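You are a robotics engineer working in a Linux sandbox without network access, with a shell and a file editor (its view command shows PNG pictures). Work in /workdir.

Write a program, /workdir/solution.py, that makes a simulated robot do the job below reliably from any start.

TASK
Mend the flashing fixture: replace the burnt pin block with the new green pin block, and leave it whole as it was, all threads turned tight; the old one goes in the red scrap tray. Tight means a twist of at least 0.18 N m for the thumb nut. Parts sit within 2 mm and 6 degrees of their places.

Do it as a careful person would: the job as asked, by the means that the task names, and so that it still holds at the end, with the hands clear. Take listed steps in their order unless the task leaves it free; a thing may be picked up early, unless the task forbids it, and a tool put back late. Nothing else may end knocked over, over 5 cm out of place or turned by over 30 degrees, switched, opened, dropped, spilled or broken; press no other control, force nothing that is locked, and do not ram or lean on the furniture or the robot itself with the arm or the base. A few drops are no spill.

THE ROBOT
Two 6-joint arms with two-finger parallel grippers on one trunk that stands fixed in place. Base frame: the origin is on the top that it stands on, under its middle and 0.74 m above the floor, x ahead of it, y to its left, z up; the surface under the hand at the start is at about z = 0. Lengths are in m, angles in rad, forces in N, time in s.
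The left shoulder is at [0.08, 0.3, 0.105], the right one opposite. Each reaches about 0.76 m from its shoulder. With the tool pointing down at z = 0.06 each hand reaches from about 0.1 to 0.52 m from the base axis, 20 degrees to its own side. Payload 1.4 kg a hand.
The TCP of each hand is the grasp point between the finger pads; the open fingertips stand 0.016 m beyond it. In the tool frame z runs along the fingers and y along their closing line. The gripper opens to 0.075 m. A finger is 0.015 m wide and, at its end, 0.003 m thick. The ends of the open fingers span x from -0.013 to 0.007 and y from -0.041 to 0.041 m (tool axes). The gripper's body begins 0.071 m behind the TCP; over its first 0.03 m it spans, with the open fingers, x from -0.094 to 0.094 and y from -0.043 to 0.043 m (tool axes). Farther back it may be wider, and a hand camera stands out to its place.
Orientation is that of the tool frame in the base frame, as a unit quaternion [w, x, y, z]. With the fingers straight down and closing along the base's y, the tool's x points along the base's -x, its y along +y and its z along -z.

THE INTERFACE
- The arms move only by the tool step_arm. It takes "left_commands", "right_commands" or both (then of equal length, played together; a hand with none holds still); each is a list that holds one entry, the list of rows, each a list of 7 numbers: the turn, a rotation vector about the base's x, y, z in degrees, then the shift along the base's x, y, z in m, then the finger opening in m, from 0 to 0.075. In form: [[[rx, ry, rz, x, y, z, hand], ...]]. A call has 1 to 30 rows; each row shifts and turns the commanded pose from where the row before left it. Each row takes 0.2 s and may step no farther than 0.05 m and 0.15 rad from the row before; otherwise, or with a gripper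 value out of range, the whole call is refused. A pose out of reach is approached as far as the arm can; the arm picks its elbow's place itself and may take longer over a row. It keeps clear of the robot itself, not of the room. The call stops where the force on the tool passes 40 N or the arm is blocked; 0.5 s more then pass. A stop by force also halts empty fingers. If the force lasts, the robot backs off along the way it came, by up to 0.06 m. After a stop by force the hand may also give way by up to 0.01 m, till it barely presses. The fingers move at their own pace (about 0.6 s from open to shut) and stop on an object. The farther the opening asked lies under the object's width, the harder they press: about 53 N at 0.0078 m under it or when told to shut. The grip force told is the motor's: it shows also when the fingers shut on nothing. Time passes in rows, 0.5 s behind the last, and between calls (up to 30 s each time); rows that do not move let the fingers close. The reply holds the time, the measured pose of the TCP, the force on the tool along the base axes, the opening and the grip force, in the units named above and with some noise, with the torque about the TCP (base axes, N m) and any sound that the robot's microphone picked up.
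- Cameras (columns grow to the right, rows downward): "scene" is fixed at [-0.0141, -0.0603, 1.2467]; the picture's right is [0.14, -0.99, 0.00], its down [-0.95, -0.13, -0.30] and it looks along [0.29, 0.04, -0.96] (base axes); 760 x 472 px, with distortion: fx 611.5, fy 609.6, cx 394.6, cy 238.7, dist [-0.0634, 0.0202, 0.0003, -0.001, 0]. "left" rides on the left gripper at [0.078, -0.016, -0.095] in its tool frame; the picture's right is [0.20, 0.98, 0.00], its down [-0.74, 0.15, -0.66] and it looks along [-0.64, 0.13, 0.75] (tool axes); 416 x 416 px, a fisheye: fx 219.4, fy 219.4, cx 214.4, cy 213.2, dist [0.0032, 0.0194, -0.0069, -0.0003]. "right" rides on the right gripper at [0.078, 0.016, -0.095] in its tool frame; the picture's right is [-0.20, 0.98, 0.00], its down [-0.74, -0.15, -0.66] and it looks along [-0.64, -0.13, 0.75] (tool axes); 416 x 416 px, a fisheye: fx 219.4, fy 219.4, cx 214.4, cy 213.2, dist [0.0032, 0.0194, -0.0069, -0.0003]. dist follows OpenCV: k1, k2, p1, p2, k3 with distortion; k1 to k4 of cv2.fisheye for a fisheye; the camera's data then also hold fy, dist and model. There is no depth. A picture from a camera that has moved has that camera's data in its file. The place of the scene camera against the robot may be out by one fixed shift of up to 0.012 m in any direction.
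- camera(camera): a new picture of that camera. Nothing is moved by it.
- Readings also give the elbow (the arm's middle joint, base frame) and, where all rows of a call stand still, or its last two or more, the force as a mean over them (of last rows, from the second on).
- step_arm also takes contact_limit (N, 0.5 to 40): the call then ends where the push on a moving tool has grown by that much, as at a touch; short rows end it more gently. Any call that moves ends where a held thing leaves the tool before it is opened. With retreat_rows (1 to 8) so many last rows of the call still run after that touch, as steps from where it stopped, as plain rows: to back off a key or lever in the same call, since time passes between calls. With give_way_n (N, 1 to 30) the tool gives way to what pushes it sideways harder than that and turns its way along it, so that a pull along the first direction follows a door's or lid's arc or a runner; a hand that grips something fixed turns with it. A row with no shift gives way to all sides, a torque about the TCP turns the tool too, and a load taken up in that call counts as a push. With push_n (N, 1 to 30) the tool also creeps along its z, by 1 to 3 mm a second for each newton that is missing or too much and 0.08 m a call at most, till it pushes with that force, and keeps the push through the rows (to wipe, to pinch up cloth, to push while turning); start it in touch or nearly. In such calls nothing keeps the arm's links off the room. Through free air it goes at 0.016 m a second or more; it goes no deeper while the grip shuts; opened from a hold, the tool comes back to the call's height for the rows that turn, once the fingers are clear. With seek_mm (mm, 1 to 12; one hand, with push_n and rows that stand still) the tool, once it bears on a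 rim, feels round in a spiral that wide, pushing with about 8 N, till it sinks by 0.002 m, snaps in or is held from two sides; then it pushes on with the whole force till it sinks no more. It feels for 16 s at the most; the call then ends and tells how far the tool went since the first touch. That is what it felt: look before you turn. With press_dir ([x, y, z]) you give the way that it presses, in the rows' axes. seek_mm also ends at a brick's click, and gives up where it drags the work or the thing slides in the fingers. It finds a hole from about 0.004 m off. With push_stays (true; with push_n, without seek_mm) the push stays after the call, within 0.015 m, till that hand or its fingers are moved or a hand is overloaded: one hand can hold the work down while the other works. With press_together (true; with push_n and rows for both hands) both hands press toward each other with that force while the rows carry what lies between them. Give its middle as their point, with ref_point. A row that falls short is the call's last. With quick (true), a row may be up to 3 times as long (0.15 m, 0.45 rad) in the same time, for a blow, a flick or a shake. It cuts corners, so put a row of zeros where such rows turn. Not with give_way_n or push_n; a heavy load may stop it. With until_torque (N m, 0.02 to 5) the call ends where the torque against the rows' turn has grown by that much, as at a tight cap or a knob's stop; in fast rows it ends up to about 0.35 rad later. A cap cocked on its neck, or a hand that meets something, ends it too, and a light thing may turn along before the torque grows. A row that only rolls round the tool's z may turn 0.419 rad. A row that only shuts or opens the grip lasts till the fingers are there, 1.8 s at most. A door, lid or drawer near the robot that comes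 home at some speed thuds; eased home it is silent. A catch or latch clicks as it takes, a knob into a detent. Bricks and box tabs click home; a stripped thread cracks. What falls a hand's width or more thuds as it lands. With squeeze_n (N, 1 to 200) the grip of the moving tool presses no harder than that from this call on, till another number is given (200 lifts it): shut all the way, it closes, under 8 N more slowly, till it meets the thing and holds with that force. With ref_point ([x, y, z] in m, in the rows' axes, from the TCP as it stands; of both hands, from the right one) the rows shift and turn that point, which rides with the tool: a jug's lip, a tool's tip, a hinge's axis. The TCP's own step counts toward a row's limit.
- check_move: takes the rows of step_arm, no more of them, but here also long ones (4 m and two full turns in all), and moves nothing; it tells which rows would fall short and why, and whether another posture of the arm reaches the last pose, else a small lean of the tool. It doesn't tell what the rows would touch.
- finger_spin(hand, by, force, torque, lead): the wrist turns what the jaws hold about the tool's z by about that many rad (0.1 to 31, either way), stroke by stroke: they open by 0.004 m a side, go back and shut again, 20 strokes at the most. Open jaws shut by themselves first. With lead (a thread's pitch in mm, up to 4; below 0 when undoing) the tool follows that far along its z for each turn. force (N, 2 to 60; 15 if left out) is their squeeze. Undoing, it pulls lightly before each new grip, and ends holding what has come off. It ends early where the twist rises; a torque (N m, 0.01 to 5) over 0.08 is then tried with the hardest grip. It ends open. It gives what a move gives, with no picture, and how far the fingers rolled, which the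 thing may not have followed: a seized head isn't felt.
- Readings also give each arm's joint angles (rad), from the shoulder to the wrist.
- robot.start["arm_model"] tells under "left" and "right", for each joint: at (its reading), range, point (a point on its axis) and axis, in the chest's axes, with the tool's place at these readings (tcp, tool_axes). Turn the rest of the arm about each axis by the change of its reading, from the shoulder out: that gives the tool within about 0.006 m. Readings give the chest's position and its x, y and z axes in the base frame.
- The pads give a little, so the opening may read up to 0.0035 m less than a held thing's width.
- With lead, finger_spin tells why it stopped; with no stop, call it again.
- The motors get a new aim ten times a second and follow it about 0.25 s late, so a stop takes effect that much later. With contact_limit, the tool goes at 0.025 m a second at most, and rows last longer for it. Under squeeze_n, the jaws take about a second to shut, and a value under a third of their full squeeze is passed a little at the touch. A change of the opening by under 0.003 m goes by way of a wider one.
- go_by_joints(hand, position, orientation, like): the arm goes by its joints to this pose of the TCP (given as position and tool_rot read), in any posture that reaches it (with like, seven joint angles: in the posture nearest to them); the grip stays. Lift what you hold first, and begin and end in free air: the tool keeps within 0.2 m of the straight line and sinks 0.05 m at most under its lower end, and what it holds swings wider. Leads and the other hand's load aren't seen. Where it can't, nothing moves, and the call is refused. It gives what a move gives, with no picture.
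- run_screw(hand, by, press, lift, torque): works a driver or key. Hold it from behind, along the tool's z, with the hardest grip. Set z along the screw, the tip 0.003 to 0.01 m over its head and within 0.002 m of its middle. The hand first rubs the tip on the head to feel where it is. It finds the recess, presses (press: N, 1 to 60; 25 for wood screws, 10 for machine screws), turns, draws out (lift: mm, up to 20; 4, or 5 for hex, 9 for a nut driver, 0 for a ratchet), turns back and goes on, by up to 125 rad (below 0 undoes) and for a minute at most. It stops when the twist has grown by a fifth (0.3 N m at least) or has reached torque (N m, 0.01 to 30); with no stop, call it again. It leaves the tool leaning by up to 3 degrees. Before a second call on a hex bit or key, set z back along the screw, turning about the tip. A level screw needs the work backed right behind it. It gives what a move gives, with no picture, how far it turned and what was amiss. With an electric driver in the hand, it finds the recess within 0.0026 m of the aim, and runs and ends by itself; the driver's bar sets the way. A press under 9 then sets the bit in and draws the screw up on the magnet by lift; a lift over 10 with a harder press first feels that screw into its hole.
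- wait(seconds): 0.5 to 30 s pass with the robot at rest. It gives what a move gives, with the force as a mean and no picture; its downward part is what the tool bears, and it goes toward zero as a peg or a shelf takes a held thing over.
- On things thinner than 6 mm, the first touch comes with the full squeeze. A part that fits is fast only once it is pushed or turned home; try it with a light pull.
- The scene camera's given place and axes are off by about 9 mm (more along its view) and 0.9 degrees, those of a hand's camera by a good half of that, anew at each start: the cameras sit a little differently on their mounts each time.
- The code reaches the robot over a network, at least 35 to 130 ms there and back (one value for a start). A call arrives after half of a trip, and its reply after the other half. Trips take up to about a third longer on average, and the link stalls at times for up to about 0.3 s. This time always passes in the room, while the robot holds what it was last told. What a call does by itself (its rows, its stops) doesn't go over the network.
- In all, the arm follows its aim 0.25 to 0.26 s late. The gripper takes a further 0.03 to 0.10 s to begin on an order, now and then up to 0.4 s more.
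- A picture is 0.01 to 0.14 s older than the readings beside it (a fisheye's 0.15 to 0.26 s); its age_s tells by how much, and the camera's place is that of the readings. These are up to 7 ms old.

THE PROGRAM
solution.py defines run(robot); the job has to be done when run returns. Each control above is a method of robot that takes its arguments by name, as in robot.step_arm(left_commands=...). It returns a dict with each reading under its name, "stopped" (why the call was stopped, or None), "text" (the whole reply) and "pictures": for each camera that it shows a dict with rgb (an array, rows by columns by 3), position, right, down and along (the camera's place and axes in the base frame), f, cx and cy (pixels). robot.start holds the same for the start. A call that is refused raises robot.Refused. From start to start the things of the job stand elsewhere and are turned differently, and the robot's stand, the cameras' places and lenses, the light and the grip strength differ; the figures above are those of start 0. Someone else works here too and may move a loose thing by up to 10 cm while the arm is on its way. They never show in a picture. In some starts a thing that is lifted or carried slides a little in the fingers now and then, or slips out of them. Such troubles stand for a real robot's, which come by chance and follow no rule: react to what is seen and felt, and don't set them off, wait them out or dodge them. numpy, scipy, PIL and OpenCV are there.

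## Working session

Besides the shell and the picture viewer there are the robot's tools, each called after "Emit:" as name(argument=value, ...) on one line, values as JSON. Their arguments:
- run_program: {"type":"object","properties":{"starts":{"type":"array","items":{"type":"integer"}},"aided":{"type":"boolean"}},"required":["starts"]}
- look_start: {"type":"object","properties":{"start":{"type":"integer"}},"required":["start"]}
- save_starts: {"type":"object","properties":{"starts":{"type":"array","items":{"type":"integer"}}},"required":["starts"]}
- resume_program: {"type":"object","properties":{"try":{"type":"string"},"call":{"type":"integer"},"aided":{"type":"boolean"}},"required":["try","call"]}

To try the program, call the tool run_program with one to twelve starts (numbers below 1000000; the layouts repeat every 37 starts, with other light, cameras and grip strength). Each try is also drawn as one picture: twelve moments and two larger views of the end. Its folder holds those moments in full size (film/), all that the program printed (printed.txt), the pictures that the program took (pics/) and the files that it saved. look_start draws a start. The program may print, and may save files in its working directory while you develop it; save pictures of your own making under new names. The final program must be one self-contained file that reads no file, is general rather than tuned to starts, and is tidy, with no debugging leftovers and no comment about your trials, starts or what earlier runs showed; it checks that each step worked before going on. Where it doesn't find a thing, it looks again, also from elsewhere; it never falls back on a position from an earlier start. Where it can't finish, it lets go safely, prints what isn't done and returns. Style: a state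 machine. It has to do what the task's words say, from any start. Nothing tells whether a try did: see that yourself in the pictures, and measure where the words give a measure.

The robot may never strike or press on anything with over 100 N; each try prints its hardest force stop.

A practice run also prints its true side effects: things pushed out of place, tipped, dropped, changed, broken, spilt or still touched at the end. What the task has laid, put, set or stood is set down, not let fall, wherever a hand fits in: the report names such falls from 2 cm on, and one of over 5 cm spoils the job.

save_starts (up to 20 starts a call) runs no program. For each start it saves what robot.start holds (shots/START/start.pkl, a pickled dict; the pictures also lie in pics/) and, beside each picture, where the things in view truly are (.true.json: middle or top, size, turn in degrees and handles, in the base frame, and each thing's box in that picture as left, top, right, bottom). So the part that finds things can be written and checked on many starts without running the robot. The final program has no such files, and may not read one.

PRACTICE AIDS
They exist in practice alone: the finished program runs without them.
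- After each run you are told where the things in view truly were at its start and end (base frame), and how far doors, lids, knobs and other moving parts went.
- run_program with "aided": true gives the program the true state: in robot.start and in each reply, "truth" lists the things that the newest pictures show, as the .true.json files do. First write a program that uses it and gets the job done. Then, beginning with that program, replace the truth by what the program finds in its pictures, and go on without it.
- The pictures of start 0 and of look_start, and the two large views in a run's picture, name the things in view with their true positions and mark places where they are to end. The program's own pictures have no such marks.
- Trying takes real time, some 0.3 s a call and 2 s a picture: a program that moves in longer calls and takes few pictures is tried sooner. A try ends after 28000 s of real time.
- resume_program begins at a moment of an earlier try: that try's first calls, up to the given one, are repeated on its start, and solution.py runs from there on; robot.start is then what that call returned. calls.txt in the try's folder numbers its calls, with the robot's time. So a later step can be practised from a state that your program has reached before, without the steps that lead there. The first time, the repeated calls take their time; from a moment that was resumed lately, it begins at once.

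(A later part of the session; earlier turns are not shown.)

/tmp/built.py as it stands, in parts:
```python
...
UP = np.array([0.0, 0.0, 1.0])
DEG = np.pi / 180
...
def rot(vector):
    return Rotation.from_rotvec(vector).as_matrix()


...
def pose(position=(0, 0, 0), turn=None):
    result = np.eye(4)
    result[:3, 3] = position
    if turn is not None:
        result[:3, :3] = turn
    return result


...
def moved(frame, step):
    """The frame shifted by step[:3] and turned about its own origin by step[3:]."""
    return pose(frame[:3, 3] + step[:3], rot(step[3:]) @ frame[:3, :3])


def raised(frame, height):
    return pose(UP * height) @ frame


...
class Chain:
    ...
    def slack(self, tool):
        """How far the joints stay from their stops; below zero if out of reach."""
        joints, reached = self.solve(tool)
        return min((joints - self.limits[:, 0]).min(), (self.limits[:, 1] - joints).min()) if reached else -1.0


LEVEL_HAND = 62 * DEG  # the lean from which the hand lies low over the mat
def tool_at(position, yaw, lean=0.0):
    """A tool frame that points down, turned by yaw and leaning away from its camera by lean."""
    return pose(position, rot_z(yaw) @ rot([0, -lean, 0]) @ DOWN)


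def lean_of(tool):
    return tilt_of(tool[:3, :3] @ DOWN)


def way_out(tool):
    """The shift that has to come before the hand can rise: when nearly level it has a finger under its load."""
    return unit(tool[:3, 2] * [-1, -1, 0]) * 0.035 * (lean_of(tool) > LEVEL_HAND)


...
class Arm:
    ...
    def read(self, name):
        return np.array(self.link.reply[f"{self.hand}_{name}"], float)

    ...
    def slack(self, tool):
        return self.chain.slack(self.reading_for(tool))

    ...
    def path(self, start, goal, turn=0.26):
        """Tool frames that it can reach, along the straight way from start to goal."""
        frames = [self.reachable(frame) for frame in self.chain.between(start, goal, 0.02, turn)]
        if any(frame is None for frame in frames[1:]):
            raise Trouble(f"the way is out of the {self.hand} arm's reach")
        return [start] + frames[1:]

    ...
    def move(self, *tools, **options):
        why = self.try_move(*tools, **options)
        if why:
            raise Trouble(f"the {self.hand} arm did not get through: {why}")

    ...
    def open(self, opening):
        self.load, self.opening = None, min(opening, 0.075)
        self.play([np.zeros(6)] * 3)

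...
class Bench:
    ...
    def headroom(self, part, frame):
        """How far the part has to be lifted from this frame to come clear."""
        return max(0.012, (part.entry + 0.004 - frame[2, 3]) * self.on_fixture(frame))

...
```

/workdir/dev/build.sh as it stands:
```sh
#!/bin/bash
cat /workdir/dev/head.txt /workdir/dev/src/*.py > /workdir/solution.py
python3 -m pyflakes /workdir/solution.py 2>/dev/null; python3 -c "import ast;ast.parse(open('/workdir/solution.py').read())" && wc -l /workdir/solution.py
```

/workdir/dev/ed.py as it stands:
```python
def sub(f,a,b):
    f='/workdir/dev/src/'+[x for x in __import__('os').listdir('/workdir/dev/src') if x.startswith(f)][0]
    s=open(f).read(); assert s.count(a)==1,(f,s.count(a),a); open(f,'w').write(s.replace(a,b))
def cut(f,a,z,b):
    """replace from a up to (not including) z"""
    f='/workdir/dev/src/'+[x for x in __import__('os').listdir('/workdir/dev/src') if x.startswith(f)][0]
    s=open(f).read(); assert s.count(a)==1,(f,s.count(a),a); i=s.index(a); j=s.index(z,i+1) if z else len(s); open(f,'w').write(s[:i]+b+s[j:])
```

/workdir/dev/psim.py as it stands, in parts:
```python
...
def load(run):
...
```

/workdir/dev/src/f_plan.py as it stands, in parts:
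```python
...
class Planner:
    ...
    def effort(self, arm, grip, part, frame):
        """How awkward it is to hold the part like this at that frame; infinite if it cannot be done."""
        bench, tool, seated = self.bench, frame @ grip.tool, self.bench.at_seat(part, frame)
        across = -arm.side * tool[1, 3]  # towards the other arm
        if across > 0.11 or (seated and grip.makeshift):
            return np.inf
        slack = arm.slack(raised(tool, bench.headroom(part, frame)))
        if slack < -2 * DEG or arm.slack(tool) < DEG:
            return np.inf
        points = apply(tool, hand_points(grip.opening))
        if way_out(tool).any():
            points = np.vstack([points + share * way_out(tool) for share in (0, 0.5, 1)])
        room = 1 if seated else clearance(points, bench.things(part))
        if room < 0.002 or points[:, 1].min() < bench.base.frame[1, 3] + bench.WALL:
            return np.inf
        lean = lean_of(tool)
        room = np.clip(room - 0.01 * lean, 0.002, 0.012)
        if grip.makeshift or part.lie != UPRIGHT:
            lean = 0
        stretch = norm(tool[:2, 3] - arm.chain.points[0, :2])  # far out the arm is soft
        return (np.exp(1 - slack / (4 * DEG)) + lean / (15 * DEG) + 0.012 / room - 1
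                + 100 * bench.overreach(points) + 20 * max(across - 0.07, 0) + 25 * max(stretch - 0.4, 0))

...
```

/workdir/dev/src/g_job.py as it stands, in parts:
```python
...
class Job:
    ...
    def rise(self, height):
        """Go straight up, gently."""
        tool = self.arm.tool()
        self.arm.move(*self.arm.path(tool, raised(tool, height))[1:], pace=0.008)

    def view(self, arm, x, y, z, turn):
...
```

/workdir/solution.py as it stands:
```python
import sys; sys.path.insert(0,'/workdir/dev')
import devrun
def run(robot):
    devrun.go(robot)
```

```bash
cd /workdir/dev; python - <<'E'
from ed import *
sub('f_','''        slack = arm.slack(raised(tool, bench.headroom(part, frame)))
''','''        slack = arm.slack(raised(pose(way_out(tool)) @ tool, bench.headroom(part, frame)))
''')
sub('g_','''        """Go straight up, gently."""
        tool = self.arm.tool()
        self.arm.move(*self.arm.path(tool, raised(tool, height))[1:], pace=0.008)
''','''        """Go straight up, gently; a hand that lies nearly level straightens on the way."""
        tool = self.arm.tool()
        turn = np.cross(UP, tool[:3, 2]) * 25 * DEG * (lean_of(tool) > LEVEL_HAND)
        self.arm.move(*self.arm.path(tool, moved(tool, np.r_[UP * height, turn]))[1:], pace=0.008)
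''')
E
python - <<'E'
from lib import *
for yaw in (0,1,2.5):
    t=tool_at((.3,0,.02),yaw)@pose(turn=rot([69*DEG,0,0])); turn=np.cross(UP,t[:3,2])*25*DEG*(lean_of(t)>LEVEL_HAND); m=moved(t,np.r_[UP*.04,turn]); print(lean_of(t)/DEG,lean_of(m)/DEG,m[:3,3]*1000)
t=tool_at((.3,0,.02),1,.3); print(np.abs(moved(t,np.r_[UP*.04,0,0,0])-raised(t,.04)).max())
E
cp -r src src_bak15; bash build.sh; cd ..; python -m py_compile solution.py; wc -l solution.py; awk 'length>120' solution.py | wc -l; head -22 solution.py; grep -n -i "trial\|start [0-9]\|earlier run\|open(\"\|pickle\|truth" solution.py; python - <<'E'
import ast,re
s=open('/workdir/solution.py').read(); t=ast.parse(s)
names=[n.name for n in ast.walk(t) if isinstance(n,(ast.FunctionDef,ast.ClassDef))]+[n.id for n in ast.walk(t) if isinstance(n,ast.Name) and isinstance(n.ctx,ast.Store)]+[n.attr for n in ast.walk(t) if isinstance(n,ast.Attribute) and isinstance(n.ctx,ast.Store)]+[a.asname or a.name for n in ast.walk(t) if isinstance(n,(ast.Import,ast.ImportFrom)) for a in n.names]
print([n for n in set(names) if len(re.findall(r'\b'+n+r'\b',s))<2])
E
cd dev; timeout 50 python psim.py 0 1 | tail -3
```

```text
69.0 45.66048933756995 [300.   0.  60.]
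69.0 45.66048933756994 [300.   0.  60.]
69.0 45.66048933756995 [300.   0.  60.]
0.0
2129 /workdir/solution.py
2129 solution.py
0
"""Mend the flashing fixture: swap the burnt pin block for the green one.

The two thumb nuts come off, then the bridge, the reference board and the nest plate, and each is
parked on bare mat. The burnt block goes in the scrap tray and the green one takes its place. The
stack goes back as it was, and the nuts are run down and tightened.

The arms' readings lie millimetres and degrees from the truth, so each hand finds its place by
fitting the outlines of known shapes to its camera's pictures. The state machine is the class Job.
"""

from collections import Counter, namedtuple
from contextlib import suppress

import cv2
import numpy as np
from scipy.ndimage import gaussian_filter1d
from scipy.spatial.transform import Rotation

# ---------------------------------------------------------------- geometry

DOWN = np.diag([-1.0, 1.0, -1.0])  # tool pointing down, closing along y
UP = np.array([0.0, 0.0, 1.0])
7:The arms' readings lie millimetres and degrees from the truth, so each hand finds its place by
[]
1 of 1 Counter({'SLIP(red bri)': 1, 'SLIP(nest pl)': 1, 'SLIP(burnt p)': 1, 'relay(nest pl)': 1}) slowest 2.0124378204345703
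```

Emit:
run_program(starts=[37483,74856,112229,149602,186975,224348,261721,299094,336467,373840,411213,448586])

```text
start 37483: the program ran to its end; ended at 1196 s after 608 calls; force stops 0; side effects: none; picture: runs/062_start37483/film.png
truly, at the start (base frame, m): green pin block middle [0.399, 0.057, 0.009], turned -17.0 degrees; nest plate middle [0.3, -0.01, 0.037], turned -90.0 degrees; reference board middle [0.3, -0.01, 0.041], turned -90.0 degrees; red bridge middle [0.3, -0.01, 0.05], turned -90.0 degrees; thumb nut middle [0.3, 0.046, 0.066], turned -90.0 degrees; thumb nut middle [0.3, -0.066, 0.066], turned -90.0 degrees; red scrap tray top [0.211, -0.201, 0.004], turned -88.0 degrees; white plug middle [0.351, 0.291, 0.005], turned -90.0 degrees; blue plug middle [0.348, 0.345, 0.005], turned -90.0 degrees; white plug middle [0.351, 0.245, 0.005], turned -90.0 degrees; docked watch head middle [0.469, 0.42, 0.051], turned -20.0 degrees; blue plug middle [0.347, 0.391, 0.005], turned -90.0 degrees; red plug middle [0.348, 0.445, 0.005], turned -90.0 degrees; white lead middle [0.229, 0.268, 0.002]; blue lead middle [0.229, 0.368, 0.002]; red plug middle [0.347, 0.491, 0.005], turned -90.0 degrees
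truly, at the end (base frame, m): green pin block middle [0.3, -0.01, 0.027], turned -90.0 degrees; nest plate middle [0.3, -0.01, 0.037], turned -90.0 degrees; reference board middle [0.301, -0.01, 0.041], turned -88.0 degrees; red bridge middle [0.3, -0.01, 0.05], turned -90.0 degrees; thumb nut middle [0.3, 0.046, 0.066], turned 136.0 degrees; thumb nut middle [0.3, -0.066, 0.066], turned -95.0 degrees; burnt pin block middle [0.215, -0.202, 0.013], turned 1.0 degrees; red scrap tray top [0.211, -0.201, 0.004], turned -88.0 degrees; white plug middle [0.351, 0.245, 0.005], turned -90.0 degrees; white lead middle [0.229, 0.268, 0.002]; blue lead middle [0.229, 0.368, 0.002]; red scrap tray middle [0.211, -0.201, 0.014], turned -88.0 degrees; fixture leaflet middle [0.597, -0.127, 0.133], turned -95.0 degrees; red lead middle [0.229, 0.468, 0.002]; wiring chart middle [0.637, 0.518, 0.144], turned -90.0 degrees
Done: the green pin block is fitted, both nuts are tight and the burnt block is in the tray.

start 74856: the program ran to its end; ended at 1283 s after 664 calls; force stops 0; side effects: none; picture: runs/062_start74856/film.png
truly, at the start (base frame, m): green pin block middle [0.327, 0.204, 0.009], turned 120.0 degrees; nest plate middle [0.3, 0.04, 0.037], turned -90.0 degrees; reference board middle [0.3, 0.04, 0.041], turned -90.0 degrees; red bridge middle [0.3, 0.04, 0.05], turned -90.0 degrees; thumb nut middle [0.3, 0.096, 0.066], turned -90.0 degrees; thumb nut middle [0.3, -0.016, 0.066], turned -90.0 degrees; red scrap tray top [0.39, -0.157, 0.004], turned -98.0 degrees; white plug middle [0.351, 0.295, 0.005], turned -90.0 degrees; white plug middle [0.351, 0.341, 0.005], turned -90.0 degrees; blue plug middle [0.348, 0.395, 0.005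], turned -90.0 degrees; red scrap tray middle [0.39, -0.157, 0.014], turned -98.0 degrees; blue plug middle [0.347, 0.441, 0.005], turned -90.0 degrees; docked watch head middle [0.469, 0.47, 0.051], turned -20.0 degrees; white lead middle [0.229, 0.318, 0.002]; red plug middle [0.348, 0.495, 0.005], turned -90.0 degrees; blue lead middle [0.229, 0.418, 0.002]
truly, at the end (base frame, m): nest plate middle [0.3, 0.04, 0.037], turned -90.0 degrees; reference board middle [0.301, 0.039, 0.041], turned -90.0 degrees; red bridge middle [0.3, 0.04, 0.05], turned -90.0 degrees; thumb nut middle [0.3, 0.096, 0.066], turned 74.0 degrees; thumb nut middle [0.3, -0.016, 0.066], turned 119.0 degrees; burnt pin block middle [0.392, -0.155, 0.013], turned -8.0 degrees; red scrap tray top [0.39, -0.157, 0.004], turned -98.0 degrees; white plug middle [0.351, 0.295, 0.005], turned -90.0 degrees; white plug middle [0.351, 0.341, 0.005], turned -90.0 degrees; blue plug middle [0.348, 0.395, 0.005], turned -90.0 degrees; red scrap tray middle [0.39, -0.157, 0.014], turned -98.0 degrees; white lead middle [0.229, 0.318, 0.002]; blue lead middle [0.229, 0.418, 0.002]; docked watch head middle [0.469, 0.562, 0.051], turned -20.0 degrees; red lead middle [0.229, 0.518, 0.002]; fixture leaflet middle [0.567, -0.025, 0.133], turned -90.0 degrees
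Done: the green pin block is fitted, both nuts are tight and the burnt block is in the tray.

start 112229: the program ran to its end; ended at 1151 s after 573 calls; force stops 0; side effects: none; picture: runs/062_start112229/film.png
truly, at the start (base frame, m): green pin block middle [0.369, 0.213, 0.009], turned -72.0 degrees; nest plate middle [0.3, 0.04, 0.037], turned -90.0 degrees; reference board middle [0.3, 0.04, 0.041], turned -90.0 degrees; red bridge middle [0.3, 0.04, 0.05], turned -90.0 degrees; thumb nut middle [0.3, 0.096, 0.066], turned -90.0 degrees; thumb nut middle [0.3, -0.016, 0.066], turned -90.0 degrees; burnt pin block middle [0.3, 0.04, 0.027], turned -90.0 degrees; red scrap tray top [0.245, -0.163, 0.004], turned -106.0 degrees; white plug middle [0.351, 0.295, 0.005], turned -90.0 degrees; white plug middle [0.351, 0.341, 0.005], turned -90.0 degrees; blue plug middle [0.348, 0.395, 0.005], turned -90.0 degrees; blue plug middle [0.347, 0.441, 0.005], turned -90.0 degrees; docked watch head middle [0.469, 0.47, 0.051], turned -20.0 degrees; white lead middle [0.229, 0.318, 0.002]; red plug middle [0.348, 0.495, 0.005], turned -90.0 degrees; red scrap tray middle [0.245, -0.163, 0.014], turned -106.0 degrees
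truly, at the end (base frame, m): green pin block middle [0.3, 0.04, 0.027], turned -90.0 degrees; nest plate middle [0.3, 0.04, 0.037], turned -90.0 degrees; reference board middle [0.3, 0.039, 0.041], turned -90.0 degrees; red bridge middle [0.3, 0.04, 0.05], turned -90.0 degrees; thumb nut middle [0.3, 0.096, 0.066], turned 86.0 degrees; thumb nut middle [0.3, -0.016, 0.066], turned 109.0 degrees; burnt pin block middle [0.249, -0.165, 0.013], turned -17.0 degrees; red scrap tray top [0.245, -0.163, 0.004], turned -106.0 degrees; white plug middle [0.351, 0.295, 0.005], turned -90.0 degrees; white plug middle [0.351, 0.341, 0.005], turned -90.0 degrees; blue plug middle [0.348, 0.395, 0.005], turned -90.0 degrees; blue plug middle [0.347, 0.441, 0.005], turned -90.0 degrees; white lead middle [0.229, 0.318, 0.002]; docked watch head middle [0.469, 0.47, 0.051], turned -20.0 degrees; red scrap tray middle [0.245, -0.163, 0.014], turned -106.0 degrees; blue lead middle [0.229, 0.418, 0.002]
seat, left thumb nut: it stays 0.0022 m from its place
Done: the green pin block is fitted, both nuts are tight and the burnt block is in the tray.

start 149602: the program ran to its end; ended at 1338 s after 654 calls; force stops 0; side effects: none; picture: runs/062_start149602/film.png
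truly, at the start (base frame, m): green pin block middle [0.451, 0.178, 0.009], turned -25.0 degrees; nest plate middle [0.35, 0.04, 0.037], turned -90.0 degrees; reference board middle [0.35, 0.04, 0.041], turned -90.0 degrees; red bridge middle [0.35, 0.04, 0.05], turned -90.0 degrees; thumb nut middle [0.35, 0.096, 0.066], turned -90.0 degrees; thumb nut middle [0.35, -0.016, 0.066], turned -90.0 degrees; red scrap tray top [0.371, -0.193, 0.004], turned -53.0 degrees; white plug middle [0.401, 0.295, 0.005], turned -90.0 degrees; white plug middle [0.401, 0.341, 0.005], turned -90.0 degrees; blue plug middle [0.398, 0.395, 0.005], turned -90.0 degrees; red scrap tray middle [0.371, -0.193, 0.014], turned -53.0 degrees; white lead middle [0.279, 0.318, 0.002]; blue plug middle [0.397, 0.441, 0.005], turned -90.0 degrees; blue lead middle [0.279, 0.418, 0.002]; docked watch head middle [0.519, 0.47, 0.051], turned -20.0 degrees; red plug middle [0.398, 0.495, 0.005], turned -90.0 degrees
truly, at the end (base frame, m): nest plate middle [0.35, 0.04, 0.037], turned -90.0 degrees; reference board middle [0.351, 0.04, 0.041], turned -89.0 degrees; red bridge middle [0.35, 0.04, 0.05], turned -90.0 degrees; thumb nut middle [0.35, 0.096, 0.066], turned 156.0 degrees; thumb nut middle [0.35, -0.016, 0.066], turned 111.0 degrees; burnt pin block middle [0.374, -0.194, 0.013], turned -144.0 degrees; red scrap tray top [0.371, -0.193, 0.004], turned -53.0 degrees; white plug middle [0.401, 0.295, 0.005], turned -90.0 degrees; white plug middle [0.401, 0.341, 0.005], turned -90.0 degrees; blue plug middle [0.398, 0.395, 0.005], turned -90.0 degrees; red scrap tray middle [0.371, -0.193, 0.014], turned -53.0 degrees; white lead middle [0.279, 0.318, 0.002]; blue lead middle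 [0.279, 0.418, 0.002]; docked watch head middle [0.519, 0.562, 0.051], turned -20.0 degrees; fixture leaflet middle [0.626, 0.033, 0.133], turned -87.0 degrees; green plug middle [0.398, 0.595, 0.005], turned -90.0 degrees
Done: the green pin block is fitted, both nuts are tight and the burnt block is in the tray.

start 186975: the program ran to its end; ended at 1105 s after 551 calls; force stops 0; side effects: none; picture: runs/062_start186975/film.png
truly, at the start (base frame, m): green pin block middle [0.367, -0.055, 0.009], turned 164.0 degrees; nest plate middle [0.3, 0.04, 0.037], turned -90.0 degrees; reference board middle [0.3, 0.04, 0.041], turned -90.0 degrees; red bridge middle [0.3, 0.04, 0.05], turned -90.0 degrees; thumb nut middle [0.3, 0.096, 0.066], turned -90.0 degrees; thumb nut middle [0.3, -0.016, 0.066], turned -90.0 degrees; red scrap tray top [0.258, -0.158, 0.004], turned -100.0 degrees; white plug middle [0.351, 0.295, 0.005], turned -90.0 degrees; white plug middle [0.351, 0.341, 0.005], turned -90.0 degrees; blue plug middle [0.348, 0.395, 0.005], turned -90.0 degrees; blue plug middle [0.347, 0.441, 0.005], turned -90.0 degrees; docked watch head middle [0.469, 0.47, 0.051], turned -20.0 degrees; white lead middle [0.229, 0.318, 0.002]; red scrap tray middle [0.258, -0.158, 0.014], turned -100.0 degrees; red plug middle [0.348, 0.495, 0.005], turned -90.0 degrees; blue lead middle [0.229, 0.418, 0.002]
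truly, at the end (base frame, m): green pin block middle [0.3, 0.04, 0.027], turned -90.0 degrees; nest plate middle [0.3, 0.04, 0.037], turned -90.0 degrees; reference board middle [0.301, 0.04, 0.041], turned -90.0 degrees; red bridge middle [0.3, 0.04, 0.05], turned -90.0 degrees; thumb nut middle [0.3, 0.096, 0.066], turned -81.0 degrees; thumb nut middle [0.3, -0.016, 0.066], turned 41.0 degrees; burnt pin block middle [0.26, -0.159, 0.013], turned -10.0 degrees; red scrap tray top [0.258, -0.158, 0.004], turned -100.0 degrees; white plug middle [0.351, 0.295, 0.005], turned -90.0 degrees; white plug middle [0.351, 0.341, 0.005], turned -90.0 degrees; blue plug middle [0.348, 0.395, 0.005], turned -90.0 degrees; docked watch head middle [0.469, 0.47, 0.051], turned -20.0 degrees; blue plug middle [0.347, 0.441, 0.005], turned -90.0 degrees; white lead middle [0.229, 0.318, 0.002]; red scrap tray middle [0.258, -0.158, 0.014], turned -100.0 degrees; red plug middle [0.348, 0.495, 0.005], turned -90.0 degrees
Done: the green pin block is fitted, both nuts are tight and the burnt block is in the tray.

start 224348: the program ran to its end; ended at 1248 s after 628 calls; force stops 0; side effects: none; picture: runs/062_start224348/film.png
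truly, at the start (base frame, m): green pin block middle [0.173, 0.227, 0.009], turned 19.0 degrees; nest plate middle [0.3, 0.04, 0.037], turned -90.0 degrees; reference board middle [0.3, 0.04, 0.041], turned -90.0 degrees; red bridge middle [0.3, 0.04, 0.05], turned -90.0 degrees; thumb nut middle [0.3, 0.096, 0.066], turned -90.0 degrees; thumb nut middle [0.3, -0.016, 0.066], turned -90.0 degrees; burnt pin block middle [0.3, 0.04, 0.027], turned -90.0 degrees; red scrap tray top [0.321, -0.166, 0.004], turned -120.0 degrees; white plug middle [0.351, 0.295, 0.005], turned -90.0 degrees; white plug middle [0.351, 0.341, 0.005], turned -90.0 degrees; blue plug middle [0.348, 0.395, 0.005], turned -90.0 degrees; blue plug middle [0.347, 0.441, 0.005], turned -90.0 degrees; red scrap tray middle [0.321, -0.166, 0.014], turned -120.0 degrees; docked watch head middle [0.469, 0.47, 0.051], turned -20.0 degrees; white lead middle [0.229, 0.318, 0.002]; red plug middle [0.348, 0.495, 0.005], turned -90.0 degrees
truly, at the end (base frame, m): green pin block middle [0.3, 0.04, 0.027], turned -91.0 degrees; nest plate middle [0.3, 0.04, 0.037], turned -90.0 degrees; reference board middle [0.301, 0.04, 0.041], turned -90.0 degrees; red bridge middle [0.3, 0.04, 0.05], turned -90.0 degrees; thumb nut middle [0.3, 0.096, 0.066], turned -178.0 degrees; thumb nut middle [0.3, -0.016, 0.066], turned 171.0 degrees; burnt pin block middle [0.326, -0.167, 0.013], turned -121.0 degrees; red scrap tray top [0.321, -0.166, 0.004], turned -120.0 degrees; white plug middle [0.351, 0.295, 0.005], turned -90.0 degrees; white plug middle [0.351, 0.341, 0.005], turned -90.0 degrees; blue plug middle [0.348, 0.395, 0.005], turned -90.0 degrees; docked watch head middle [0.469, 0.47, 0.051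], turned -20.0 degrees; blue plug middle [0.347, 0.441, 0.005], turned -90.0 degrees; red scrap tray middle [0.321, -0.166, 0.014], turned -120.0 degrees; white lead middle [0.229, 0.318, 0.002]; red plug middle [0.348, 0.495, 0.005], turned -90.0 degrees
pick, reference board: it does not show under the hand
Done: the green pin block is fitted, both nuts are tight and the burnt block is in the tray.

start 261721: the program ran to its end; ended at 1063 s after 547 calls; force stops 0; side effects: none; picture: runs/062_start261721/film.png
truly, at the start (base frame, m): green pin block middle [0.358, 0.212, 0.009], turned -161.0 degrees; nest plate middle [0.35, 0.04, 0.037], turned -90.0 degrees; reference board middle [0.35, 0.04, 0.041], turned -90.0 degrees; red bridge middle [0.35, 0.04, 0.05], turned -90.0 degrees; thumb nut middle [0.35, 0.096, 0.066], turned -90.0 degrees; thumb nut middle [0.35, -0.016, 0.066], turned -90.0 degrees; burnt pin block middle [0.35, 0.04, 0.027], turned -90.0 degrees; red scrap tray top [0.436, -0.168, 0.004], turned -118.0 degrees; white plug middle [0.401, 0.295, 0.005], turned -90.0 degrees; white plug middle [0.401, 0.341, 0.005], turned -90.0 degrees; blue plug middle [0.398, 0.395, 0.005], turned -90.0 degrees; white lead middle [0.279, 0.318, 0.002]; red scrap tray middle [0.436, -0.168, 0.014], turned -118.0 degrees; blue plug middle [0.397, 0.441, 0.005], turned -90.0 degrees; blue lead middle [0.279, 0.418, 0.002]; docked watch head middle [0.519, 0.47, 0.051], turned -20.0 degrees
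truly, at the end (base frame, m): green pin block middle [0.35, 0.04, 0.027], turned -90.0 degrees; nest plate middle [0.35, 0.039, 0.037], turned -90.0 degrees; reference board middle [0.351, 0.039, 0.041], turned -88.0 degrees; red bridge middle [0.35, 0.04, 0.05], turned -90.0 degrees; thumb nut middle [0.35, 0.096, 0.066], turned -42.0 degrees; thumb nut middle [0.35, -0.016, 0.066], turned -147.0 degrees; burnt pin block middle [0.441, -0.168, 0.013], turned -27.0 degrees; red scrap tray top [0.436, -0.168, 0.004], turned -118.0 degrees; white plug middle [0.401, 0.295, 0.005], turned -90.0 degrees; white plug middle [0.401, 0.341, 0.005], turned -90.0 degrees; blue plug middle [0.398, 0.395, 0.005], turned -90.0 degrees; white lead middle [0.279, 0.318, 0.002]; blue plug middle [0.397, 0.441, 0.005], turned -90.0 degrees; red scrap tray middle [0.436, -0.168, 0.014], turned -118.0 degrees; blue lead middle [0.279, 0.418, 0.002]; docked watch head middle [0.519, 0.47, 0.051], turned -20.0 degrees
Done: the green pin block is fitted, both nuts are tight and the burnt block is in the tray.

start 299094: the program ran to its end; ended at 1224 s after 618 calls; force stops 0; side effects: none; picture: runs/062_start299094/film.png
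truly, at the start (base frame, m): green pin block middle [0.385, 0.045, 0.009], turned 153.0 degrees; nest plate middle [0.3, 0.04, 0.037], turned -90.0 degrees; reference board middle [0.3, 0.04, 0.041], turned -90.0 degrees; red bridge middle [0.3, 0.04, 0.05], turned -90.0 degrees; thumb nut middle [0.3, 0.096, 0.066], turned -90.0 degrees; thumb nut middle [0.3, -0.016, 0.066], turned -90.0 degrees; burnt pin block middle [0.3, 0.04, 0.027], turned -90.0 degrees; red scrap tray top [0.287, -0.167, 0.004], turned -121.0 degrees; white plug middle [0.351, 0.295, 0.005], turned -90.0 degrees; white plug middle [0.351, 0.341, 0.005], turned -90.0 degrees; blue plug middle [0.348, 0.395, 0.005], turned -90.0 degrees; blue plug middle [0.347, 0.441, 0.005], turned -90.0 degrees; docked watch head middle [0.469, 0.47, 0.051], turned -20.0 degrees; red scrap tray middle [0.287, -0.167, 0.014], turned -121.0 degrees; white lead middle [0.229, 0.318, 0.002]; red plug middle [0.348, 0.495, 0.005], turned -90.0 degrees
truly, at the end (base frame, m): green pin block middle [0.3, 0.04, 0.027], turned -90.0 degrees; nest plate middle [0.3, 0.04, 0.037], turned -90.0 degrees; reference board middle [0.301, 0.039, 0.041], turned -89.0 degrees; red bridge middle [0.3, 0.04, 0.05], turned -90.0 degrees; thumb nut middle [0.3, 0.096, 0.066], turned 57.0 degrees; thumb nut middle [0.3, -0.016, 0.066], turned 55.0 degrees; burnt pin block middle [0.291, -0.167, 0.013], turned -120.0 degrees; red scrap tray top [0.287, -0.167, 0.004], turned -121.0 degrees; white plug middle [0.351, 0.295, 0.005], turned -90.0 degrees; white plug middle [0.351, 0.341, 0.005], turned -90.0 degrees; red scrap tray middle [0.287, -0.167, 0.014], turned -121.0 degrees; white lead middle [0.229, 0.318, 0.002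]; blue lead middle [0.229, 0.418, 0.002]; fixture leaflet middle [0.559, -0.055, 0.133], turned -80.0 degrees; red lead middle [0.229, 0.518, 0.002]; wiring chart middle [0.637, 0.568, 0.144], turned -90.0 degrees
Done: the green pin block is fitted, both nuts are tight and the burnt block is in the tray.

start 336467: the program ran to its end; ended at 1142 s after 587 calls; force stops 0; side effects: none; picture: runs/062_start336467/film.png
truly, at the start (base frame, m): green pin block middle [0.389, 0.223, 0.009], turned -6.0 degrees; nest plate middle [0.35, 0.04, 0.037], turned -90.0 degrees; reference board middle [0.35, 0.04, 0.041], turned -90.0 degrees; red bridge middle [0.35, 0.04, 0.05], turned -90.0 degrees; thumb nut middle [0.35, 0.096, 0.066], turned -90.0 degrees; thumb nut middle [0.35, -0.016, 0.066], turned -90.0 degrees; red scrap tray top [0.352, -0.157, 0.004], turned -124.0 degrees; white plug middle [0.401, 0.295, 0.005], turned -90.0 degrees; white plug middle [0.401, 0.341, 0.005], turned -90.0 degrees; blue plug middle [0.398, 0.395, 0.005], turned -90.0 degrees; white lead middle [0.279, 0.318, 0.002]; blue plug middle [0.397, 0.441, 0.005], turned -90.0 degrees; red scrap tray middle [0.352, -0.157, 0.014], turned -124.0 degrees; blue lead middle [0.279, 0.418, 0.002]; docked watch head middle [0.519, 0.47, 0.051], turned -20.0 degrees; red plug middle [0.398, 0.495, 0.005], turned -90.0 degrees
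truly, at the end (base frame, m): green pin block middle [0.35, 0.04, 0.027], turned -90.0 degrees; nest plate middle [0.35, 0.039, 0.037], turned -90.0 degrees; reference board middle [0.351, 0.039, 0.041], turned -89.0 degrees; red bridge middle [0.35, 0.04, 0.05], turned -90.0 degrees; thumb nut middle [0.35, 0.096, 0.066], turned -73.0 degrees; thumb nut middle [0.35, -0.016, 0.066], turned 46.0 degrees; burnt pin block middle [0.355, -0.159, 0.013], turned -124.0 degrees; red scrap tray top [0.352, -0.157, 0.004], turned -124.0 degrees; white plug middle [0.401, 0.295, 0.005], turned -90.0 degrees; white plug middle [0.401, 0.341, 0.005], turned -90.0 degrees; blue plug middle [0.398, 0.395, 0.005], turned -90.0 degrees; white lead middle [0.279, 0.318, 0.002]; blue plug middle [0.397, 0.441, 0.005], turned -90.0 degrees; red scrap tray middle [0.352, -0.157, 0.014], turned -124.0 degrees; blue lead middle [0.279, 0.418, 0.002]; docked watch head middle [0.519, 0.47, 0.051], turned -20.0 degrees
Done: the green pin block is fitted, both nuts are tight and the burnt block is in the tray.

start 373840: the program ran to its end; ended at 1561 s after 821 calls; force stops 0; side effects: none; picture: runs/062_start373840/film.png
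truly, at the start (base frame, m): green pin block middle [0.402, 0.236, 0.009], turned 0.0 degrees; nest plate middle [0.3, 0.04, 0.037], turned -90.0 degrees; reference board middle [0.3, 0.04, 0.041], turned -90.0 degrees; red bridge middle [0.3, 0.04, 0.05], turned -90.0 degrees; thumb nut middle [0.3, 0.096, 0.066], turned -90.0 degrees; thumb nut middle [0.3, -0.016, 0.066], turned -90.0 degrees; burnt pin block middle [0.3, 0.04, 0.027], turned -90.0 degrees; red scrap tray top [0.297, -0.188, 0.004], turned -84.0 degrees; white plug middle [0.351, 0.295, 0.005], turned -90.0 degrees; white plug middle [0.351, 0.341, 0.005], turned -90.0 degrees; blue plug middle [0.348, 0.395, 0.005], turned -90.0 degrees; red scrap tray middle [0.297, -0.188, 0.014], turned -84.0 degrees; blue plug middle [0.347, 0.441, 0.005], turned -90.0 degrees; docked watch head middle [0.469, 0.47, 0.051], turned -20.0 degrees; white lead middle [0.229, 0.318, 0.002]; red plug middle [0.348, 0.495, 0.005], turned -90.0 degrees
truly, at the end (base frame, m): green pin block middle [0.3, 0.04, 0.027], turned -90.0 degrees; nest plate middle [0.3, 0.04, 0.037], turned -90.0 degrees; reference board middle [0.301, 0.04, 0.041], turned -89.0 degrees; red bridge middle [0.3, 0.04, 0.05], turned -90.0 degrees; thumb nut middle [0.3, 0.096, 0.066], turned 120.0 degrees; thumb nut middle [0.3, -0.016, 0.066], turned 51.0 degrees; burnt pin block middle [0.299, -0.187, 0.013], turned 7.0 degrees; red scrap tray top [0.297, -0.188, 0.004], turned -84.0 degrees; white plug middle [0.351, 0.295, 0.005], turned -90.0 degrees; white plug middle [0.351, 0.341, 0.005], turned -90.0 degrees; blue plug middle [0.348, 0.395, 0.005], turned -90.0 degrees; docked watch head middle [0.469, 0.47, 0.051], turned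 -20.0 degrees; red scrap tray middle [0.297, -0.188, 0.014], turned -84.0 degrees; blue plug middle [0.347, 0.441, 0.005], turned -90.0 degrees; white lead middle [0.229, 0.318, 0.002]; blue lead middle [0.229, 0.418, 0.002]
verify, reference board: it does not sit in its place
verify, reference board: it does not sit in its place
verify, reference board: it does not sit in its place
verify, reference board: it does not sit in its place
Done: the green pin block is fitted, both nuts are tight and the burnt block is in the tray.

start 411213: the program ran to its end; ended at 1228 s after 612 calls; force stops 0; side effects: none; picture: runs/062_start411213/film.png
truly, at the start (base frame, m): green pin block middle [0.376, 0.227, 0.009], turned 173.0 degrees; nest plate middle [0.35, 0.04, 0.037], turned -90.0 degrees; reference board middle [0.35, 0.04, 0.041], turned -90.0 degrees; red bridge middle [0.35, 0.04, 0.05], turned -90.0 degrees; thumb nut middle [0.35, 0.096, 0.066], turned -90.0 degrees; thumb nut middle [0.35, -0.016, 0.066], turned -90.0 degrees; red scrap tray top [0.302, -0.181, 0.004], turned -66.0 degrees; white plug middle [0.401, 0.295, 0.005], turned -90.0 degrees; white plug middle [0.401, 0.341, 0.005], turned -90.0 degrees; blue plug middle [0.398, 0.395, 0.005], turned -90.0 degrees; white lead middle [0.279, 0.318, 0.002]; blue plug middle [0.397, 0.441, 0.005], turned -90.0 degrees; red scrap tray middle [0.302, -0.181, 0.014], turned -66.0 degrees; blue lead middle [0.279, 0.418, 0.002]; docked watch head middle [0.519, 0.47, 0.051], turned -20.0 degrees; red plug middle [0.398, 0.495, 0.005], turned -90.0 degrees
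truly, at the end (base frame, m): green pin block middle [0.35, 0.04, 0.027], turned -90.0 degrees; nest plate middle [0.35, 0.04, 0.037], turned -90.0 degrees; reference board middle [0.351, 0.04, 0.041], turned -89.0 degrees; red bridge middle [0.35, 0.04, 0.05], turned -90.0 degrees; thumb nut middle [0.35, 0.096, 0.066], turned -110.0 degrees; thumb nut middle [0.35, -0.016, 0.066], turned 56.0 degrees; burnt pin block middle [0.305, -0.18, 0.013], turned 25.0 degrees; red scrap tray top [0.303, -0.181, 0.004], turned -66.0 degrees; white plug middle [0.401, 0.295, 0.005], turned -90.0 degrees; white plug middle [0.401, 0.341, 0.005], turned -90.0 degrees; blue plug middle [0.398, 0.395, 0.005], turned -90.0 degrees; white lead middle [0.279, 0.318, 0.002]; blue plug middle [0.397, 0.441, 0.005], turned -90.0 degrees; red scrap tray middle [0.303, -0.181, 0.014], turned -66.0 degrees; blue lead middle [0.279, 0.418, 0.002]; red lead middle [0.279, 0.518, 0.002]
seat, reference board: it stays 0.0026 m from its place
Done: the green pin block is fitted, both nuts are tight and the burnt block is in the tray.

start 448586: the program ran to its end; ended at 1141 s after 580 calls; force stops 0; side effects: none; picture: runs/062_start448586/film.png
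truly, at the start (base frame, m): green pin block middle [0.418, 0.087, 0.009], turned -90.0 degrees; nest plate middle [0.3, 0.04, 0.037], turned -90.0 degrees; reference board middle [0.3, 0.04, 0.041], turned -90.0 degrees; red bridge middle [0.3, 0.04, 0.05], turned -90.0 degrees; thumb nut middle [0.3, 0.096, 0.066], turned -90.0 degrees; thumb nut middle [0.3, -0.016, 0.066], turned -90.0 degrees; red scrap tray top [0.351, -0.146, 0.004], turned -66.0 degrees; white plug middle [0.351, 0.295, 0.005], turned -90.0 degrees; white plug middle [0.351, 0.341, 0.005], turned -90.0 degrees; blue plug middle [0.348, 0.395, 0.005], turned -90.0 degrees; blue plug middle [0.347, 0.441, 0.005], turned -90.0 degrees; red scrap tray middle [0.351, -0.146, 0.014], turned -66.0 degrees; docked watch head middle [0.469, 0.47, 0.051], turned -20.0 degrees; white lead middle [0.229, 0.318, 0.002]; red plug middle [0.348, 0.495, 0.005], turned -90.0 degrees; blue lead middle [0.229, 0.418, 0.002]
truly, at the end (base frame, m): green pin block middle [0.3, 0.04, 0.027], turned -90.0 degrees; nest plate middle [0.3, 0.04, 0.037], turned -90.0 degrees; reference board middle [0.301, 0.041, 0.041], turned -90.0 degrees; red bridge middle [0.3, 0.04, 0.05], turned -90.0 degrees; thumb nut middle [0.3, 0.096, 0.066], turned -33.0 degrees; thumb nut middle [0.3, -0.016, 0.066], turned 37.0 degrees; burnt pin block middle [0.354, -0.147, 0.013], turned -157.0 degrees; red scrap tray top [0.351, -0.146, 0.004], turned -66.0 degrees; white plug middle [0.351, 0.295, 0.005], turned -90.0 degrees; white plug middle [0.351, 0.341, 0.005], turned -90.0 degrees; blue plug middle [0.348, 0.395, 0.005], turned -90.0 degrees; blue plug middle [0.347, 0.441, 0.005], turned -90.0 degrees; red scrap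 tray middle [0.351, -0.146, 0.014], turned -66.0 degrees; white lead middle [0.229, 0.318, 0.002]; blue lead middle [0.229, 0.418, 0.002]; docked watch head middle [0.469, 0.562, 0.051], turned -20.0 degrees
Done: the green pin block is fitted, both nuts are tight and the burnt block is in the tray.
```

```bash
cd /workdir; cp solution.py dev/solution_v3.py; for d in runs/062_*; do echo "== $d"; cut -c1-150 $d/printed.txt | tail -6; done
```

```text
== runs/062_start112229
seat, left thumb nut: it stays 0.0022 m from its place
Done: the green pin block is fitted, both nuts are tight and the burnt block is in the tray.
== runs/062_start149602
Done: the green pin block is fitted, both nuts are tight and the burnt block is in the tray.
== runs/062_start186975
Done: the green pin block is fitted, both nuts are tight and the burnt block is in the tray.
== runs/062_start224348
pick, reference board: it does not show under the hand
Done: the green pin block is fitted, both nuts are tight and the burnt block is in the tray.
== runs/062_start261721
Done: the green pin block is fitted, both nuts are tight and the burnt block is in the tray.
== runs/062_start299094
Done: the green pin block is fitted, both nuts are tight and the burnt block is in the tray.
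== runs/062_start336467
Done: the green pin block is fitted, both nuts are tight and the burnt block is in the tray.
== runs/062_start373840
verify, reference board: it does not sit in its place
verify, reference board: it does not sit in its place
verify, reference board: it does not sit in its place
verify, reference board: it does not sit in its place
Done: the green pin block is fitted, both nuts are tight and the burnt block is in the tray.
== runs/062_start37483
Done: the green pin block is fitted, both nuts are tight and the burnt block is in the tray.
== runs/062_start411213
seat, reference board: it stays 0.0026 m from its place
Done: the green pin block is fitted, both nuts are tight and the burnt block is in the tray.
== runs/062_start448586
Done: the green pin block is fitted, both nuts are tight and the burnt block is in the tray.
== runs/062_start74856
Done: the green pin block is fitted, both nuts are tight and the burnt block is in the tray.
```

```bash
cd /workdir/dev; cat gb.py | head -30; timeout 120 python gb.py 062_start74856 062_start149602 2>&1 | tail -5; cd ..; python - <<'E'
import json,glob
for f in sorted(glob.glob('shots/*/pics/*.true.json')+glob.glob('shots/*/*.true.json')+glob.glob('start0/pics/*.true.json'))[:400]:
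    t=json.load(open(f)); t=t['things'] if isinstance(t,dict) else t
    w=[(x.get('centre') or x.get('middle')) for x in t if 'watch head' in x['name']]
    if len(w)>1: print(f,w); break
E
```

```text
"""gb.py RUN... : the picture that shows the seated green block from the verify step"""
import sys,glob,json,cv2,numpy as np
from PIL import Image
ims=[]
for run in sys.argv[1:]:
    best=[]
    for f in sorted(glob.glob(f'/workdir/runs/{run}/pics/*_[lr]*.png')):
        im=np.array(Image.open(f).convert('RGB')); x=im.astype(float)+8
        g=((x[...,1]>1.5*x[...,0])&(x[...,1]>1.25*x[...,2])&(x[...,1]>50)).astype(np.uint8)
        b=((x[...,2]>1.25*x[...,0])&(x[...,2]>60)).astype(np.uint8)
        n,l,s,c=cv2.connectedComponentsWithStats(cv2.morphologyEx(g,cv2.MORPH_OPEN,np.ones((3,3))))
        if n<2: continue
        k=1+s[1:,4].argmax(); ring=cv2.dilate((l==k).astype(np.uint8),np.ones((41,41)))
        if s[k,4]>1500 and (b*ring).sum()>2500: best.append((f,im,c[k],s[k,4]))
    f,im,c,_=best[-2] if len(best)>1 else best[-1]
    cam=json.load(open(f[:-3]+'json')); print(run,f[-14:],'right',np.round(cam['right'],2))
    im=np.pad(im,((100,100),(100,100),(0,0)))[int(c[1])+10:int(c[1])+190,int(c[0])+10:int(c[0])+190]
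    im=cv2.resize(im,None,fx=1.8,fy=1.8,interpolation=cv2.INTER_CUBIC); cv2.putText(im,run,(3,14),0,.5,(255,255,0),1); ims.append(im)
Image.fromarray(np.hstack(ims)).save('/workdir/v/a.png')
062_start74856 s/371_left.png right [ 0.98  0.18 -0.05]
062_start149602 s/368_left.png right [0.99 0.17 0.02]
shots/16/pics/000_left.true.json [[0.469, 0.37, 0.051], [0.469, 0.462, 0.051]]
```

View /workdir/runs/062_start74856/film.png

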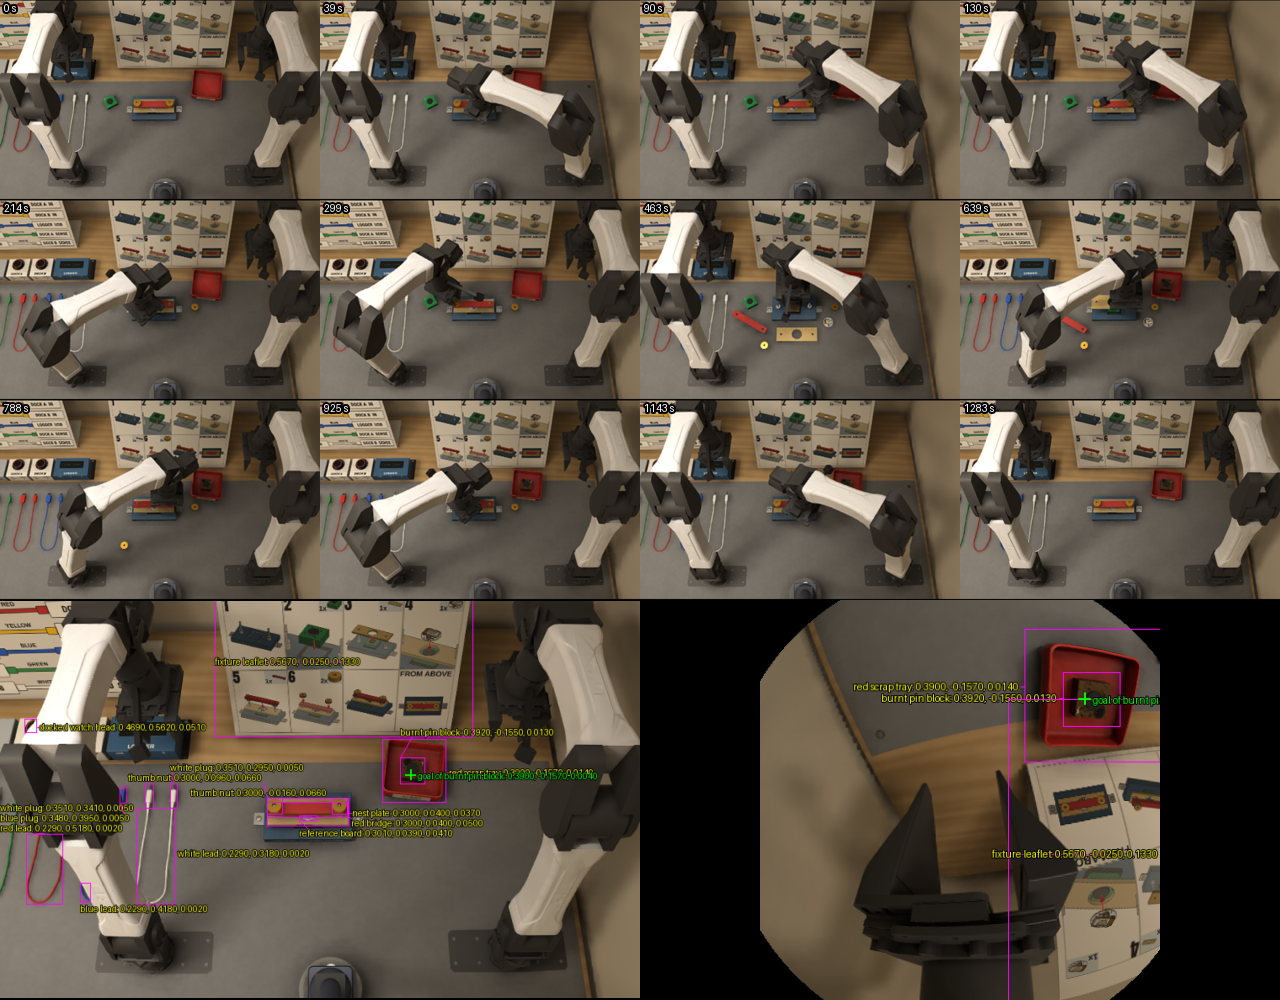

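View /workdir/v/a.png

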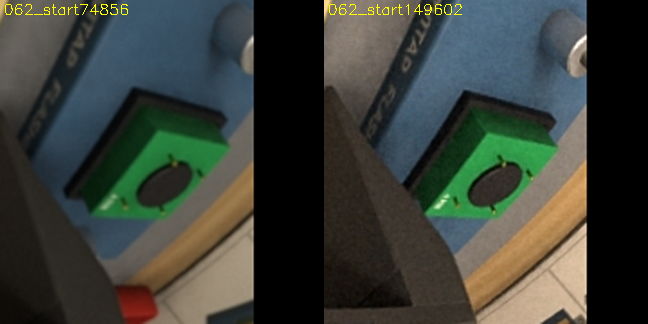

